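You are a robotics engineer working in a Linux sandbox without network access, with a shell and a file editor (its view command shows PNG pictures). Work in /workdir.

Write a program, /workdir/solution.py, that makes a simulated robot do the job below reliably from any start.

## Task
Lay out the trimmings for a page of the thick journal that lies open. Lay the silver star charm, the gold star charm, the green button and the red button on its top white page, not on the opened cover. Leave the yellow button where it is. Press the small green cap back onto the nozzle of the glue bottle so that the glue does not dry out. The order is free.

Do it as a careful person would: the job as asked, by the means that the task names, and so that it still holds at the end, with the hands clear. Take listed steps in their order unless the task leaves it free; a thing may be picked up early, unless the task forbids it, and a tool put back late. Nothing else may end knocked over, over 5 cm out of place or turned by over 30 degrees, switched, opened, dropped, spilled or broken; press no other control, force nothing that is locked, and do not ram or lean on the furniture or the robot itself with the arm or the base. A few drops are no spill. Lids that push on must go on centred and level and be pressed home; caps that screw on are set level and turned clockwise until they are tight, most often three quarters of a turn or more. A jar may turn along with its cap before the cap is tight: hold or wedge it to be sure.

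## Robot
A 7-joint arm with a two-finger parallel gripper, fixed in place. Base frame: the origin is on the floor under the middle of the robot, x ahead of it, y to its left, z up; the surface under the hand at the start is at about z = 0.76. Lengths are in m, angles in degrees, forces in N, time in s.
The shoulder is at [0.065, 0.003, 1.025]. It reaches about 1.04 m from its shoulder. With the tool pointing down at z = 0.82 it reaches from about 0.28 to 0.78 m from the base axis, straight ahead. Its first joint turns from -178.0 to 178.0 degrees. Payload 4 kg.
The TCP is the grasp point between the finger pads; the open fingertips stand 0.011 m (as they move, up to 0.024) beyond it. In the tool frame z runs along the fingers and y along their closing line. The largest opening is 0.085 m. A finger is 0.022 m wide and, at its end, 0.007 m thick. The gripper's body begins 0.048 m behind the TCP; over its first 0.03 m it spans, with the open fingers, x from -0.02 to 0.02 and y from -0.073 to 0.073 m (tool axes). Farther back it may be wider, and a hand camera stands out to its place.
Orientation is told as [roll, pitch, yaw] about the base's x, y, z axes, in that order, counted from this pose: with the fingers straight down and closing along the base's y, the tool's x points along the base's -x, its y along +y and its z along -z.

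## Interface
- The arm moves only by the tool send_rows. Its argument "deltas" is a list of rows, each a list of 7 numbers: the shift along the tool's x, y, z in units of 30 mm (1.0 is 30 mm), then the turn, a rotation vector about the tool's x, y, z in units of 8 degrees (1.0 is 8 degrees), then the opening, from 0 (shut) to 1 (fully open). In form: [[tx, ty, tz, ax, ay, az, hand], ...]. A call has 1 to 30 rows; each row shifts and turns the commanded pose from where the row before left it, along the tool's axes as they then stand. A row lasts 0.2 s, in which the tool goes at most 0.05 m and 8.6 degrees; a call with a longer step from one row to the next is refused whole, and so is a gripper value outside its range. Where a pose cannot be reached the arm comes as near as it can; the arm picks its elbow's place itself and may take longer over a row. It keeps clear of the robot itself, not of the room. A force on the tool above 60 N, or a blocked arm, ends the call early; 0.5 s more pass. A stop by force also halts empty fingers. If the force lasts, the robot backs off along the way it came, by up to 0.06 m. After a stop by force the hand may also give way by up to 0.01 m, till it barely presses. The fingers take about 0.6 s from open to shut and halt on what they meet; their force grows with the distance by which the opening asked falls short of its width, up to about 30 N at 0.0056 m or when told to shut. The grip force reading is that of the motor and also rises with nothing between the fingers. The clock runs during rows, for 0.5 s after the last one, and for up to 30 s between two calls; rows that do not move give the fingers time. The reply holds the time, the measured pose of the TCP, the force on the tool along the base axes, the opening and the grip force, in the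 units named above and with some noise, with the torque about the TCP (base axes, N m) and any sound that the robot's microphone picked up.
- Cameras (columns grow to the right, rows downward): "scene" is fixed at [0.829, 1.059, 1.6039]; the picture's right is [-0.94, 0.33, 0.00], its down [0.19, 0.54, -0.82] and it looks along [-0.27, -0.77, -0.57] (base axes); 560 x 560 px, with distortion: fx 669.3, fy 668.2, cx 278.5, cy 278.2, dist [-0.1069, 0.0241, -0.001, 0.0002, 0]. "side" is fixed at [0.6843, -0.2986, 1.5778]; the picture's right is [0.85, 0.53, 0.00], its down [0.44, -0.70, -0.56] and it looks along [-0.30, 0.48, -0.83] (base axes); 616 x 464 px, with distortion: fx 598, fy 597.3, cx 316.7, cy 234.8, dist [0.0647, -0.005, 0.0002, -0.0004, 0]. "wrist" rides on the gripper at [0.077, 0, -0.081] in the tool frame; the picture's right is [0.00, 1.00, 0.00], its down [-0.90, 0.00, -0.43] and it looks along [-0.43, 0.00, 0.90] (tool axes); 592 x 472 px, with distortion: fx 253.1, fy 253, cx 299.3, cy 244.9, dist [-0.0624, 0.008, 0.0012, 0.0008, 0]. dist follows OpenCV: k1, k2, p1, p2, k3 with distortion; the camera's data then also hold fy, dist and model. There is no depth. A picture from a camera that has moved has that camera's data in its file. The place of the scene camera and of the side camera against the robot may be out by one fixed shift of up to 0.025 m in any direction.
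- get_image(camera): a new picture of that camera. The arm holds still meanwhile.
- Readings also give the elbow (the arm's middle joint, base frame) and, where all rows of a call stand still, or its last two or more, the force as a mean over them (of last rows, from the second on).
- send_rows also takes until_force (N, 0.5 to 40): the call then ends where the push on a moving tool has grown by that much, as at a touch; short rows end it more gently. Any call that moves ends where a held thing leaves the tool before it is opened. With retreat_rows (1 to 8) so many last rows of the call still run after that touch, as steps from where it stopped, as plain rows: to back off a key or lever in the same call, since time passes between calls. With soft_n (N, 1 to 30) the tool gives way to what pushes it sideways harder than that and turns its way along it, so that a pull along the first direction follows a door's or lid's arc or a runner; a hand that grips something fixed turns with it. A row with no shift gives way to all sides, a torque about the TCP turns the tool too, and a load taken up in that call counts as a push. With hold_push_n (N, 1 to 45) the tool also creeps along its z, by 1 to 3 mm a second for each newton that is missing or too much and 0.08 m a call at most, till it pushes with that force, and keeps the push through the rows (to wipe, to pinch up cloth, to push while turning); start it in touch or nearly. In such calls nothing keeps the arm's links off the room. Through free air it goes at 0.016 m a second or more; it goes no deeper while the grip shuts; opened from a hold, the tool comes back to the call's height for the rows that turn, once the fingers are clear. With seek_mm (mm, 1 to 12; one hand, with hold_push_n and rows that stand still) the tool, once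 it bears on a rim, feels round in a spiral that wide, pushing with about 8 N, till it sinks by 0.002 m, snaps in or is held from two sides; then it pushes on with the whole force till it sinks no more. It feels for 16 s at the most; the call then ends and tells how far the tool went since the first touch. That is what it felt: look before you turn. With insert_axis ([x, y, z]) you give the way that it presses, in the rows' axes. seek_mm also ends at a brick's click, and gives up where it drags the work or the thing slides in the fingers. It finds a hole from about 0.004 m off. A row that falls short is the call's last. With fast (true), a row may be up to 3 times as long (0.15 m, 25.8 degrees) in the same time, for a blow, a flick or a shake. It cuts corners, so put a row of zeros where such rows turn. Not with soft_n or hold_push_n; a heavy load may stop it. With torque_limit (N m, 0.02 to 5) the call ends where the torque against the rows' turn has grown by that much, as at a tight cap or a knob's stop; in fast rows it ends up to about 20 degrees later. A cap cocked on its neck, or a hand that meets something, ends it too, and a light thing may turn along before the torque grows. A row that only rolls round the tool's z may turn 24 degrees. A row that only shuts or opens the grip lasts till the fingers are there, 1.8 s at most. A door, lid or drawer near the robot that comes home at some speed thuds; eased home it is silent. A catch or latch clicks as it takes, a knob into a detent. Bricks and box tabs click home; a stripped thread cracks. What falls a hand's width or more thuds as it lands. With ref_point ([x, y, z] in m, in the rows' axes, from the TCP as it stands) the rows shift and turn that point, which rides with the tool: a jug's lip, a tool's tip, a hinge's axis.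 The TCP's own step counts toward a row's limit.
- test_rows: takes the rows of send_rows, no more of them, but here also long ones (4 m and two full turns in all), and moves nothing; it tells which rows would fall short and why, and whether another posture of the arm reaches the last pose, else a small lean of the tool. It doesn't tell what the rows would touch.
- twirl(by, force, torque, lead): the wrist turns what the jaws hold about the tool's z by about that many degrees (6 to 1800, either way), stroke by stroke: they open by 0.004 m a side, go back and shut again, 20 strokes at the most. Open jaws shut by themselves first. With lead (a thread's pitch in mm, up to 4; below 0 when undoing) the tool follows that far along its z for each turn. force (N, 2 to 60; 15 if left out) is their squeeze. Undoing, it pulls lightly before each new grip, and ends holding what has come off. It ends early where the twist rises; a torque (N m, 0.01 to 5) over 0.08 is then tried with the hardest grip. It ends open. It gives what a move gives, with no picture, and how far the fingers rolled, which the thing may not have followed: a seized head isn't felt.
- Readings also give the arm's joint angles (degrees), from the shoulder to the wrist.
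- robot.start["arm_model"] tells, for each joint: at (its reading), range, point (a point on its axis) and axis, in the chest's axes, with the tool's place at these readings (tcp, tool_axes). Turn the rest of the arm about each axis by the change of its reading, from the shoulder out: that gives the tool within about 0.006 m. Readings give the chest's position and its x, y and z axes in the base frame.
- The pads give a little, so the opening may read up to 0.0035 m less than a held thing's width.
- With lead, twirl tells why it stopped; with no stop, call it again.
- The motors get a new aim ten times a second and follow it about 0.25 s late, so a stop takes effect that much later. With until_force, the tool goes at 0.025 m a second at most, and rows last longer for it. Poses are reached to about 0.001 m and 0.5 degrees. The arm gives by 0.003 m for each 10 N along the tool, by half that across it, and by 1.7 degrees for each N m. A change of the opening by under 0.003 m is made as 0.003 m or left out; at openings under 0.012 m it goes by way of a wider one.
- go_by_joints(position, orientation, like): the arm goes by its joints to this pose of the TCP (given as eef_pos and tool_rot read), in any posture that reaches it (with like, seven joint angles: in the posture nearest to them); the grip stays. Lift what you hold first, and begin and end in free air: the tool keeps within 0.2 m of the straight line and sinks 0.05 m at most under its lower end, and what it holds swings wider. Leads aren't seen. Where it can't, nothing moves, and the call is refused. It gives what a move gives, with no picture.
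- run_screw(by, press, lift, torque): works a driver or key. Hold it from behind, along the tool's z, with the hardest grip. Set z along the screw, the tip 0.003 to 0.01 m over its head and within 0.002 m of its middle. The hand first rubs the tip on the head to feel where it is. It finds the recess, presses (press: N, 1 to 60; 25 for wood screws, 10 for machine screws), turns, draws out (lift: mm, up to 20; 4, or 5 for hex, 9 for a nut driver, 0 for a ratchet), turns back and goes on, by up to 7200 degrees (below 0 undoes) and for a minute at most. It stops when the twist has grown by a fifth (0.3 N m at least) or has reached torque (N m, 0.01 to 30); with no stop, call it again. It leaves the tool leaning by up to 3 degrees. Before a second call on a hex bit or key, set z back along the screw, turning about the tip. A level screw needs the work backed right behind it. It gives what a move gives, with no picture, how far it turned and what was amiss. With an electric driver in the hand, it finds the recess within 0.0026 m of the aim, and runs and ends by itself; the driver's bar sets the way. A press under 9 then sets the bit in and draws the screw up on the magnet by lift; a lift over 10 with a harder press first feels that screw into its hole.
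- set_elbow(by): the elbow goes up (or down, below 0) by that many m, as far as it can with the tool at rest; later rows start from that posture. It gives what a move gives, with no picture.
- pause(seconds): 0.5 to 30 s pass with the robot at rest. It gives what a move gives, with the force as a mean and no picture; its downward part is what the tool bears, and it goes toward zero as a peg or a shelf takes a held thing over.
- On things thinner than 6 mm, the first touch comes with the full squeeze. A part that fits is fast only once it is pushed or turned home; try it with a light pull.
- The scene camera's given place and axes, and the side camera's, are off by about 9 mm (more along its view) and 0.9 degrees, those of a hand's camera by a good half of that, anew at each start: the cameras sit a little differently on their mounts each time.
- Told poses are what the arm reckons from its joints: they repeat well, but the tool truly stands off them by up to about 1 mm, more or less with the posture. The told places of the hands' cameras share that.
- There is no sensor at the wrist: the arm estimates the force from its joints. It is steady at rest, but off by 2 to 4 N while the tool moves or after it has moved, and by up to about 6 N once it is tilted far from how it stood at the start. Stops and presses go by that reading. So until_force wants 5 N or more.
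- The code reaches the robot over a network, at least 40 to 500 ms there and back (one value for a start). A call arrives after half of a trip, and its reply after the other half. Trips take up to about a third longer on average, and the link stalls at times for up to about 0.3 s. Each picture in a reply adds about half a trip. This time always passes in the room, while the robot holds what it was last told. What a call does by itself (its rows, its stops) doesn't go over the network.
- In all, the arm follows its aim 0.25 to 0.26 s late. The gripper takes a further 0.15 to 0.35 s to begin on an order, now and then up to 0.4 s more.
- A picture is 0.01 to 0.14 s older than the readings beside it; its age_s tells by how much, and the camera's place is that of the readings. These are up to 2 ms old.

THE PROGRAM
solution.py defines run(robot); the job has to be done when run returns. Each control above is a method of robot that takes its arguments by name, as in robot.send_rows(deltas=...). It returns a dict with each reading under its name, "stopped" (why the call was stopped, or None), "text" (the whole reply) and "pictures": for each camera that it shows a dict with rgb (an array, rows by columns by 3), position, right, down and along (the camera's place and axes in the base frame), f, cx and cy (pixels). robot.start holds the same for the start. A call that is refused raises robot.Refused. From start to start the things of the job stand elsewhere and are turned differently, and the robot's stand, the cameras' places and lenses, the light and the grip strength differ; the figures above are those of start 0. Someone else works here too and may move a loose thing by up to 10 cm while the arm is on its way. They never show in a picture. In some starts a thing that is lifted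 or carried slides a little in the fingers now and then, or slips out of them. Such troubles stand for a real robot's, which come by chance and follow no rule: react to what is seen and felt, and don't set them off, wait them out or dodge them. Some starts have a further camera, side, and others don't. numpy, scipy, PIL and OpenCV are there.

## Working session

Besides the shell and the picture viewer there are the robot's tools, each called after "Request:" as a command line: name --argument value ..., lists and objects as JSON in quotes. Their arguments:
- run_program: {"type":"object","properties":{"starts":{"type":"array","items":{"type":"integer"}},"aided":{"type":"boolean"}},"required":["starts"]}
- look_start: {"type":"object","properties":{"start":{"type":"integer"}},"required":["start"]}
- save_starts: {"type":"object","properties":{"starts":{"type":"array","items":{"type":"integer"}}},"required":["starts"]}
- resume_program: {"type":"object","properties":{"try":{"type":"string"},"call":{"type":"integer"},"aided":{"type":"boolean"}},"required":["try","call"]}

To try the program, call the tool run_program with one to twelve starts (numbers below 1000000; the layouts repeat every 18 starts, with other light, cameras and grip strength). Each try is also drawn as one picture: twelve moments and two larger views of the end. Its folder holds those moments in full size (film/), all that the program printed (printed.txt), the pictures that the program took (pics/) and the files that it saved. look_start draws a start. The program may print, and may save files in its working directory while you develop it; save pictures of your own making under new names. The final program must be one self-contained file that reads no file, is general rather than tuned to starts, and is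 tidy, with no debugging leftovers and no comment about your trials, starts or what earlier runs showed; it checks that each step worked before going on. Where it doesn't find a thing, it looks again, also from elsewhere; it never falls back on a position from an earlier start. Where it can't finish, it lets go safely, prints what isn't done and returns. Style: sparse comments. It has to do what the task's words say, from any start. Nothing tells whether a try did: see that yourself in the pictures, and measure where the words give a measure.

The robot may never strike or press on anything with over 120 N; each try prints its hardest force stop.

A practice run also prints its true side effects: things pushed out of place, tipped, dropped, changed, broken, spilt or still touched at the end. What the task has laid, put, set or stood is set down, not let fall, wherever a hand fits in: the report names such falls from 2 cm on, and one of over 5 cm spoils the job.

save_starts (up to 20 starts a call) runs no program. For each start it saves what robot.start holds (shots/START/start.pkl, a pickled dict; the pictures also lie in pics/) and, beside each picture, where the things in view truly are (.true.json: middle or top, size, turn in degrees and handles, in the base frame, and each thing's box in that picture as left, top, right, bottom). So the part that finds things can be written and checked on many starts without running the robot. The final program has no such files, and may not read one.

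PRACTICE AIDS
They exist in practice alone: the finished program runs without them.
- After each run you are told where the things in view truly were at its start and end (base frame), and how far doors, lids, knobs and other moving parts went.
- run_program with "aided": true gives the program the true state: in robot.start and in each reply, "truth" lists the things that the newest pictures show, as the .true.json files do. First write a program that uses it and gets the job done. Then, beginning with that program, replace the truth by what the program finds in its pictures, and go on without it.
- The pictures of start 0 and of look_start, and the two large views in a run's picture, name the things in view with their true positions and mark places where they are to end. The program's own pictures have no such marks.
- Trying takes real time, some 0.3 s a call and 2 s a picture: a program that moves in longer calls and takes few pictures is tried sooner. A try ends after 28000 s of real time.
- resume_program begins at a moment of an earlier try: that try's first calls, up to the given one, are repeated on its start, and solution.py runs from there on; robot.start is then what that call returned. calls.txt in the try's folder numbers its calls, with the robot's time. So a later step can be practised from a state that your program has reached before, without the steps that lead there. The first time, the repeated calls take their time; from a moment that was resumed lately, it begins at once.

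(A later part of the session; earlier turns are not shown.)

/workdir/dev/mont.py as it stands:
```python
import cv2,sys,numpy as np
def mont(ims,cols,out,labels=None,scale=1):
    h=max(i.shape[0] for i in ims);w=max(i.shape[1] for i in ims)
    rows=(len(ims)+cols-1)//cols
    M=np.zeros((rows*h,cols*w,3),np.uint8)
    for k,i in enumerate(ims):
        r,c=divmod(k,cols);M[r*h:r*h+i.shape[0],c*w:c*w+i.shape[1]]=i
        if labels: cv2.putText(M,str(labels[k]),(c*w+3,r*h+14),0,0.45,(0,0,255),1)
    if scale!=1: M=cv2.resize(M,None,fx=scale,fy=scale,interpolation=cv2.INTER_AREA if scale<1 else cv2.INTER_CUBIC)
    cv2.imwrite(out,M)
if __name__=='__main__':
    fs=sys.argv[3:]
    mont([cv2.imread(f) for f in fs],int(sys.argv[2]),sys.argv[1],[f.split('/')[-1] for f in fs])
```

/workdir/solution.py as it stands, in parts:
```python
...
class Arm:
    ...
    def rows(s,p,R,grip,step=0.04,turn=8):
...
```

```bash
cd /workdir; cat runs/004*/printed.txt | head -60 | cut -c1-220
```

```text
move [ 0.457 -0.024  0.95 ] err [-0.3 -0.5  0.2] [0.1, 0.0, -179.7] F [-0.6, 1.1, 0.7] w 0.0329 0.0 t 8.9 None
move [ 0.457 -0.024  0.795] err [1.2 0.8 0. ] [-0.2, 0.2, 179.8] F [1.4, 0.3, 0.3] w 0.0329 0.1 t 10.2 None
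move [ 0.457 -0.024  0.775] err [ 0.6 -0.1  8.2] [0.2, 0.1, 179.8] F [1.3, 0.2, 1.5] w 0.0329 0.1 t 12.9 stopped in row 10: the force on the tool changed by as much as was asked; the commanded pose now lies on the row's 
hand 0.0 [ 0.458  -0.0241  0.7843] 0.022 33.2 [1.9, 0.3, 2.0] 14.0
move [ 0.457 -0.024  0.9  ] err [ 0.2  0.4 -0.5] [0.2, -0.2, -179.6] F [0.5, 0.6, -0.5] w 0.022 32.6 t 15.4 None
     T {'name': 'button', 'centre': [0.456, -0.024, 0.877], 'yaw': -140.0, 'tilt': 0, 'foot_top_z': [0.875, 0.879]}
     T {'name': 'button', 'centre': [0.629, 0.273, 0.762], 'yaw': 90.0, 'tilt': 0, 'foot_top_z': [0.76, 0.764]}
     T {'name': 'button', 'centre': [0.585, 0.048, 0.762], 'yaw': -90.0, 'tilt': 0, 'foot_top_z': [0.76, 0.764]}
normal [-0.2624842  -0.06548575  0.96271162]
move [0.7484 0.1038 0.9144] err [ 0.3 -1.5 -0.8] [-4.0, 15.3, 179.4] F [-3.2, -1.7, 0.1] w 0.022 32.5 t 18.4 None
     T {'name': "journal's first page", 'top': [0.769, 0.149, 0.84], 'yaw': 14.0}
     T {'name': 'first journal insert', 'centre': [0.764, 0.148, 0.833], 'now': 15.7}
move [0.7615 0.1071 0.8663] err [-0.9  0.6  0.9] [-4.0, 15.3, 179.4] F [-0.2, 0.2, 2.1] w 0.022 32.3 t 19.4 None
move [0.7623 0.1073 0.8634] err [ 1.  -0.1  0.5] [-4.0, 15.2, 179.4] F [-0.3, 0.0, 0.3] w 0.022 32.6 t 20.9 None
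still {} [0.7633 0.1072 0.8637] [-0.5, -0.1, 0.5] 0.022 None 22.1 ['chest position: [0.0, -0.0, 1.0248]', 'chest axes: [[1.0, 0.0, 0.0], [0.0, 1.0, 0.0], [0.0, 0.0, 1.0]]']
     T {'name': 'first journal insert', 'centre': [0.764, 0.148, 0.833], 'now': 15.7}
move [0.7628 0.1075 0.8614] err [-0.4 -0.2  0.2] [-4.0, 15.3, 179.4] F [0.5, 0.0, 0.9] w 0.022 33.0 t 22.9 None
still {} [0.7624 0.1071 0.8612] [0.5, 0.0, 1.0] 0.022 None 24.1 ['chest position: [0.0, -0.0, 1.0248]', 'chest axes: [[1.0, 0.0, 0.0], [0.0, 1.0, 0.0], [0.0, 0.0, 1.0]]']
     T {'name': 'first journal insert', 'centre': [0.764, 0.148, 0.833], 'now': 15.7}
move [0.7631 0.1075 0.8605] err [ 0.2  0.8 -0.9] [-4.0, 15.2, 179.4] F [-0.2, 0.2, 0.5] w 0.022 33.1 t 24.9 None
still {} [0.7635 0.1083 0.8602] [-0.2, 0.2, 0.5] 0.022 None 26.1 ['chest position: [0.0, -0.0, 1.0248]', 'chest axes: [[1.0, 0.0, 0.0], [0.0, 1.0, 0.0], [0.0, 0.0, 1.0]]']
     T {'name': 'first journal insert', 'centre': [0.764, 0.148, 0.832], 'now': 14.8}
move [0.7633 0.1076 0.8595] err [-0.1 -0.5  0.6] [-3.4, 15.2, -180.0] F [-0.5, -0.1, 0.4] w 0.022 33.2 t 26.9 None
still {} [0.7633 0.1072 0.8601] [-0.5, -0.1, 0.4] 0.022 None 28.0 ['chest position: [0.0, -0.0, 1.0248]', 'chest axes: [[1.0, 0.0, 0.0], [0.0, 1.0, 0.0], [0.0, 0.0, 1.0]]']
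     T {'name': 'first journal insert', 'centre': [0.764, 0.148, 0.832], 'now': 14.8}
move [0.7636 0.1076 0.8586] err [ 0.   0.6 -0.4] [-4.0, 15.3, 179.3] F [-0.2, -0.2, 0.6] w 0.022 32.8 t 28.9 None
still {} [0.7634 0.1081 0.8581] [-0.3, -0.1, 0.4] 0.022 None 30.0 ['chest position: [0.0, -0.0, 1.0248]', 'chest axes: [[1.0, 0.0, 0.0], [0.0, 1.0, 0.0], [0.0, 0.0, 1.0]]']
     T {'name': 'first journal insert', 'centre': [0.765, 0.148, 0.83], 'now': 12.9}
move [0.7641 0.1078 0.8566] err [-0.5  0.4  0.3] [-4.0, 15.2, 179.4] F [0.1, -0.3, 0.3] w 0.022 33.0 t 31.0 None
still {} [0.7636 0.1083 0.8568] [0.0, -0.5, 0.5] 0.022 None 32.1 ['chest position: [0.0, -0.0, 1.0248]', 'chest axes: [[1.0, 0.0, 0.0], [0.0, 1.0, 0.0], [0.0, 0.0, 1.0]]']
     T {'name': 'first journal insert', 'centre': [0.766, 0.148, 0.828], 'now': 10.5}
move [0.7646 0.1079 0.8547] err [-0.2 -1.1 -0.4] [-4.0, 15.2, 179.3] F [0.1, -0.3, 0.0] w 0.022 32.7 t 33.0 None
still {} [0.7645 0.1069 0.8548] [0.1, -0.3, 0.0] 0.022 None 34.1 ['chest position: [0.0, -0.0, 1.0248]', 'chest axes: [[1.0, 0.0, 0.0], [0.0, 1.0, 0.0], [0.0, 0.0, 1.0]]']
     T {'name': 'first journal insert', 'centre': [0.767, 0.148, 0.825], 'now': 7.4}
move [0.7654 0.1081 0.8518] err [0.7 0.5 0.1] [-3.5, 15.2, 179.5] F [0.4, -0.7, -0.7] w 0.022 32.9 t 34.9 None
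still {} [0.7659 0.1089 0.8516] [0.7, -1.1, -0.6] 0.022 None 36.1 ['chest position: [0.0, -0.0, 1.0248]', 'chest axes: [[1.0, 0.0, 0.0], [0.0, 1.0, 0.0], [0.0, 0.0, 1.0]]']
     T {'name': 'first journal insert', 'centre': [0.767, 0.149, 0.82], 'now': 2.7}
hand 0.33 [0.7659 0.1089 0.8516] 0.0285 0.1 [0.6, -1.1, -0.6] 37.3
move [0.7484 0.1038 0.9144] err [-0.5 -0.6 -0.1] [-3.9, 15.1, 179.4] F [-0.3, -0.4, -1.4] w 0.0285 0.1 t 39.3 None
     T {'name': "journal's first page", 'top': [0.773, 0.151, 0.825], 'yaw': 14.0}
     T {'name': 'button', 'centre': [0.771, 0.111, 0.827], 'yaw': -141.0, 'tilt': 3, 'foot_top_z': [0.824, 0.829]}
     T {'name': 'button', 'centre': [0.629, 0.273, 0.762], 'yaw': 90.0, 'tilt': 0, 'foot_top_z': [0.76, 0.764]}
     T {'name': 'first journal insert', 'centre': [0.767, 0.149, 0.82], 'now': 2.7}
     T {'name': 'button', 'centre': [0.585, 0.048, 0.762], 'yaw': -90.0, 'tilt': 0, 'foot_top_z': [0.76, 0.764]}
move [0.6 0.1 1. ] err [ 0.2 -0.6 -0.7] [-0.3, 0.2, -179.9] F [-0.3, -0.5, -0.7] w 0.0285 0.0 t 40.9 None
move [0.52  0.198 1.   ] err [ 0.8 -0.1 -0.2] [0.0, -0.1, -160.0] F [-0.5, 1.4, -3.1] w 0.0251 0.0 t 43.0 None
move [0.52  0.198 0.83 ] err [-0.3  0.1  0.3] [0.0, -0.1, -160.1] F [1.2, -0.2, -0.7] w 0.0257 0.1 t 45.3 None
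move [0.52  0.198 0.789] err [-0.2  0.   0.3] [0.0, -0.1, -160.1] F [2.3, -0.2, 2.4] w 0.0251 0.1 t 46.9 None
hand 0.0 [0.5198 0.1979 0.7894] 0.0115 33.1 [2.3, -0.2, 2.4] 48.2
move [0.52  0.198 1.   ] err [-1.2  0.3  0.4] [-0.1, 0.1, -160.0] F [1.4, -0.2, 0.6] w 0.0115 33.0 t 50.0 None
     T {'name': 'glue cap', 'centre': [0.519, 0.199, 0.982], 'yaw': -91.0, 'tilt': 0, 'foot_top_z': [0.971, 0.993]}
move [0.535 0.268 0.975] err [ 0.3 -0.1 -0.7] [0.2, 0.0, -159.7] F [-0.2, -1.4, 1.9] w 0.0115 32.5 t 51.0 None
     T {'name': 'glue bottle', 'centre': [0.535, 0.268, 0.845], 'yaw': -75.0, 'tilt': 0, 'foot_top_z': [0.76, 0.93]}
     T {'name': 'glue cap', 'centre': [0.535, 0.268, 0.955], 'yaw': -90.0, 'tilt': 0, 'foot_top_z': [0.945, 0.966]}
move [0.535 0.268 0.962] err [0.  0.3 0.2] [0.1, 0.1, -160.1] F [0.2, -0.2, 0.6] w 0.0115 32.3 t 51.9 None
move [0.535 0.268 0.93 ] err [ 0.1 -0.1 12.3] [-0.2, 0.1, -160.1] F [-0.7, -0.2, -1.0] w 0.0115 32.5 t 55.5 stopped in row 15: the force on the tool changed by as much as was asked; the commanded pose now lies on the row
['chest axes: [[1.0, 0.0, 0.0], [0.0, 1.0, 0.0], [0.0, 0.0, 1.0]]', "stopped in row 15: the force on the tool changed by as much as was asked; the commanded pose now lies on the row's line, as far along as the tool got"]
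     T {'name': 'glue bottle', 'centre': [0.535, 0.268, 0.845], 'yaw': -75.0, 'tilt': 0, 'foot_top_z': [0.76, 0.93]}
     T {'name': 'glue cap', 'centre': [0.535, 0.268, 0.924], 'yaw': -91.0, 'tilt': 0, 'foot_top_z': [0.913, 0.934]}
still {'hold_push_n': 8} [0.5357 0.2687 0.9422] [-1.6, -0.6, 7.4] 0.0115 None 58.2 ['chest position: [-0.0002, -0.0001, 1.0248]', 'chest axes: [[1.0, 0.0, 0.0002], [0.0, 1.0, 0.0001], [-0.0002, -0.0001, 1.0]]']
```

```bash
cd /workdir; python3 - <<'E'
import pickle,cv2,numpy as np,sys
sys.path.insert(0,'/workdir/dev')
from mont import mont
L=pickle.load(open('/workdir/runs/004_start1/log.pkl','rb'))
print([(i,r['tag']) for i,r in enumerate(L)])
ims=[];lab=[]
for i in [0,1,2,3,12,13,14,15,16,17,18,19,21,24,25]:
    c=L[i]['pictures']['wrist'];im=c['rgb'][:,:,::-1][200:400,200:400]
    ims.append(cv2.resize(im,None,fx=1.9,fy=1.9,interpolation=cv2.INTER_CUBIC));lab.append(f"{i} {L[i]['tag']}")
mont(ims,5,'/workdir/v.png',lab)
E
```

```text
[(0, 'pre'), (1, 'gripped'), (2, 'lifted'), (3, 'over'), (4, 'down'), (5, 'down'), (6, 'down'), (7, 'down'), (8, 'down'), (9, 'down'), (10, 'down'), (11, 'down'), (12, 'laid'), (13, 'cap'), (14, 'cap'), (15, 'cap'), (16, 'cap'), (17, 'cap'), (18, 'cap'), (19, 'cap'), (20, 'cap'), (21, 'cap'), (22, 'cap'), (23, 'cap'), (24, 'cap'), (25, 'cap'), (26, ''), (27, '')]
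```

View /workdir/v.png

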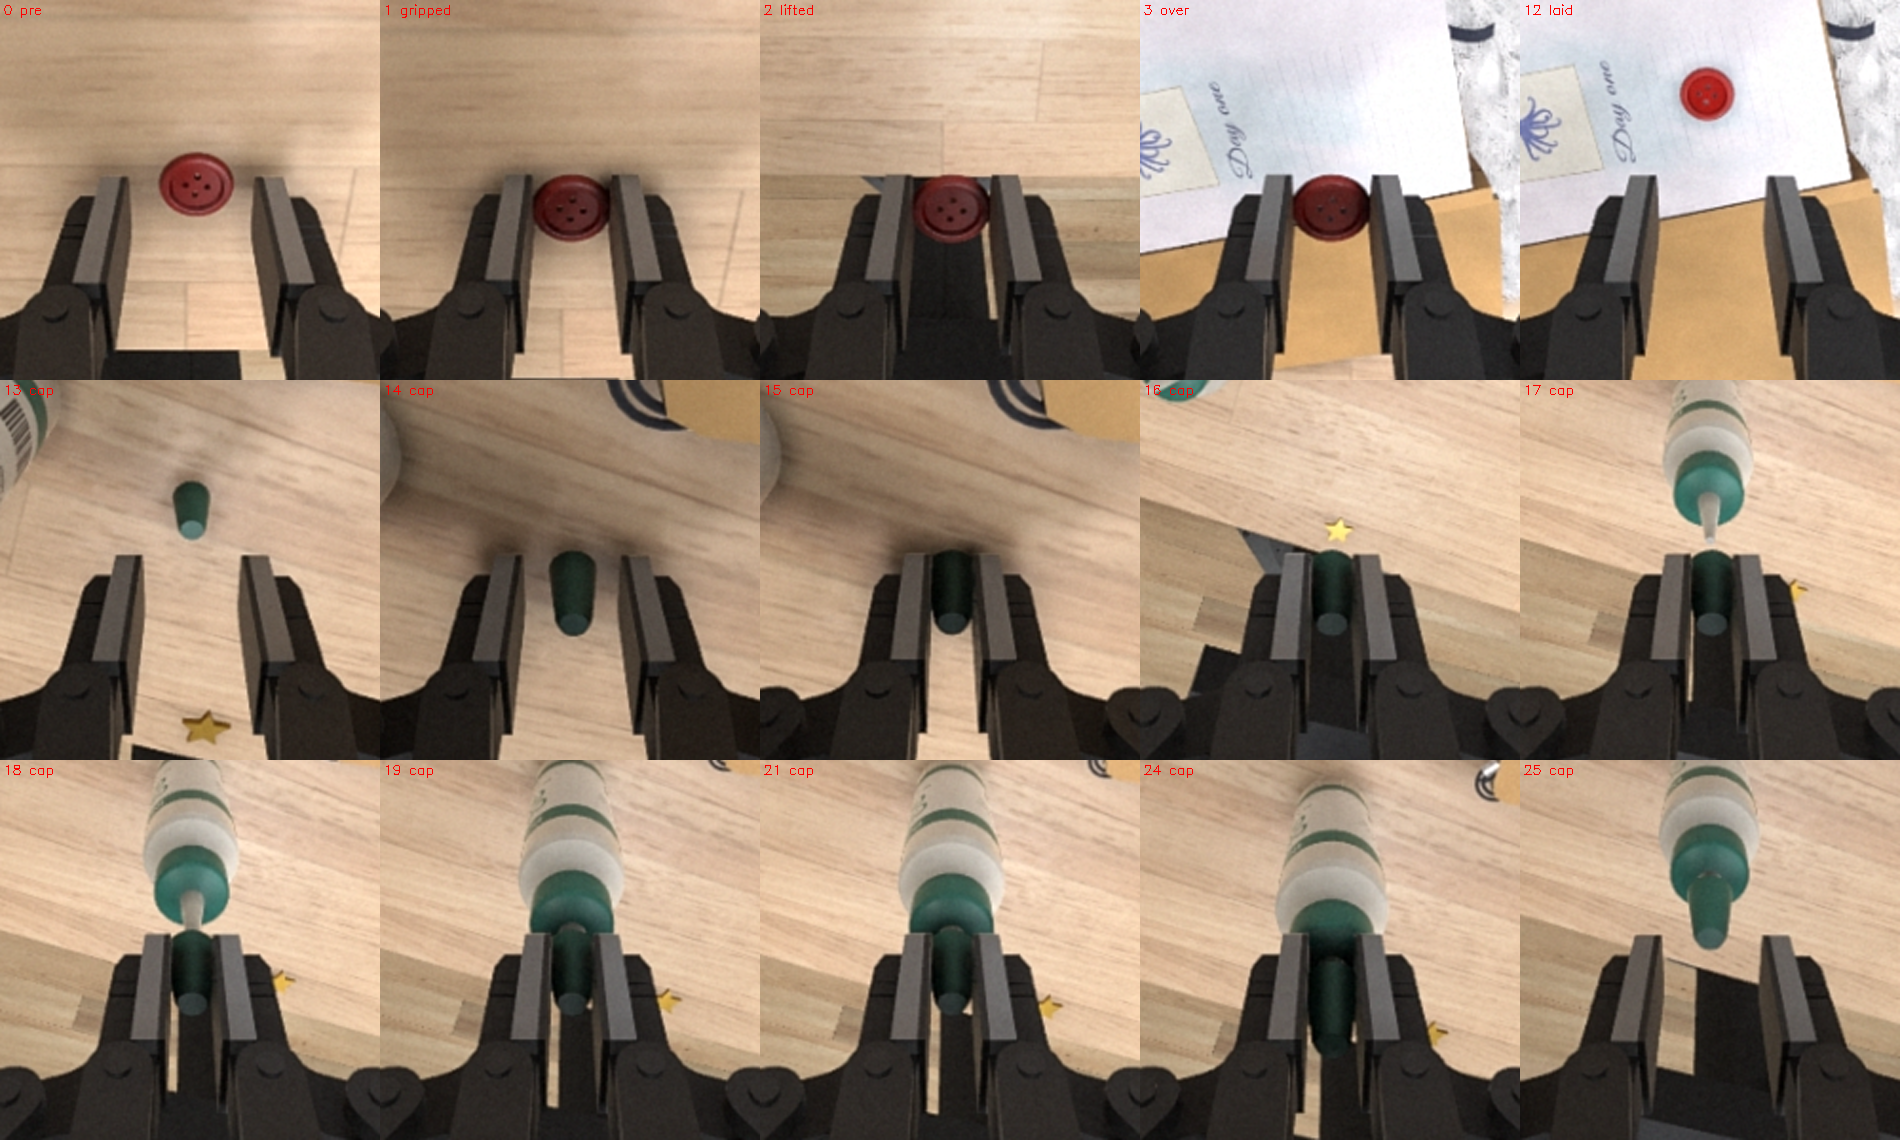

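```bash
cd /workdir; cat > dev/base2.py <<'E'
import numpy as np, cv2, pickle, time
from scipy.spatial.transform import Rotation as Rot
def orient(turn,lean=(0,0)):
    z=Rot.from_euler('z',turn,degrees=True).as_matrix()@np.diag([1.,-1.,-1.])
    return Rot.from_rotvec([lean[1],-lean[0],0],degrees=True).as_matrix()@z
class Arm:
    def __init__(s,robot):
        s.r=robot; s.last=robot.start; s.grip=1.0; s.log=[]
    @property
    def p(s): return np.array(s.last['eef_pos'])
    @property
    def R(s): return Rot.from_euler('xyz',s.last['tool_rot'],degrees=True).as_matrix()@np.diag([-1.,1.,-1.])
    def joints(s,p,turn):
        q1=np.degrees(np.arctan2(p[1],p[0]-0.06))
        s.last=s.r.go_by_joints(position=list(p),orientation=[0,0,(turn+360)%360-180],like=[q1,20,0,85,0,75,turn-q1])
        s.turn=turn;s.lean=np.zeros(2)
        print('joints',s.p,s.last['joint angles'],s.last['time'],s.last['stopped'])
    def move(s,p,turn=None,lean=None,grip=None,step=0.045,**k):
        if grip is not None: s.grip=grip
        turn=s.turn if turn is None else turn; lean=s.lean if lean is None else np.array(lean,float)
        p=np.array(p,float);p0=s.p
        n=max(1,int(np.ceil(max(np.linalg.norm(p-p0)/step,(abs(turn-s.turn)+np.linalg.norm(lean-s.lean))/7.5))))
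        R=s.R;rows=[]
        for i in range(1,n+1):
            Rn=orient(s.turn+(turn-s.turn)*i/n,s.lean+(lean-s.lean)*i/n)
            rows.append([float(x) for x in [*(R.T@(p-p0)/n/0.03),*Rot.from_matrix(R.T@Rn).as_rotvec(degrees=True)/8,s.grip]]);R=Rn
        for i in range(0,n,30): s.last=s.r.send_rows(deltas=rows[i:i+30],**k)
        s.turn,s.lean=turn,lean
        print('move',np.round(p,4),turn,'err',np.round((s.p-p)*1000,1),s.last['joint angles'],'t',s.last['time'],s.last['stopped'])
    def look(s,cam='wrist',tag=''):
        r=s.r.get_image(camera=cam); r['tag']=tag; r['state']={k:v for k,v in s.last.items() if k not in('pictures','truth')}; s.log.append(r); return r
    def save(s): pickle.dump(s.log,open('log.pkl','wb'))
E
cat dev/base2.py > solution.py; cat >> solution.py <<'E'
def run(robot):
    a=Arm(robot)
    a.joints([0.5,0.1,1.08],0)
    for x,y,turn,lean in [(0.5,0.3,-90,(0,0)),(0.5,0.05,-90,(0,0)),(0.5,-0.2,-90,(0,0)),(0.46,-0.36,-90,(0,0)),(0.46,-0.2,0,(0,0)),(0.5,-0.2,90,(0,0)),(0.5,0.05,90,(0,0)),(0.5,0.3,90,(0,0)),(0.44,0.48,90,(0,0)),(0.46,0.3,0,(25,0)),
            (0.7,0.15,0,(25,0)),(0.68,0.2,90,(8,0)),(0.68,0.1,-90,(8,0))]:
        a.move([x,y,1.02],turn,lean); a.look(tag='survey')
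    a.log[0]['start_truth']=robot.start['truth']
    a.save()
E
```

```text
(no output)
```

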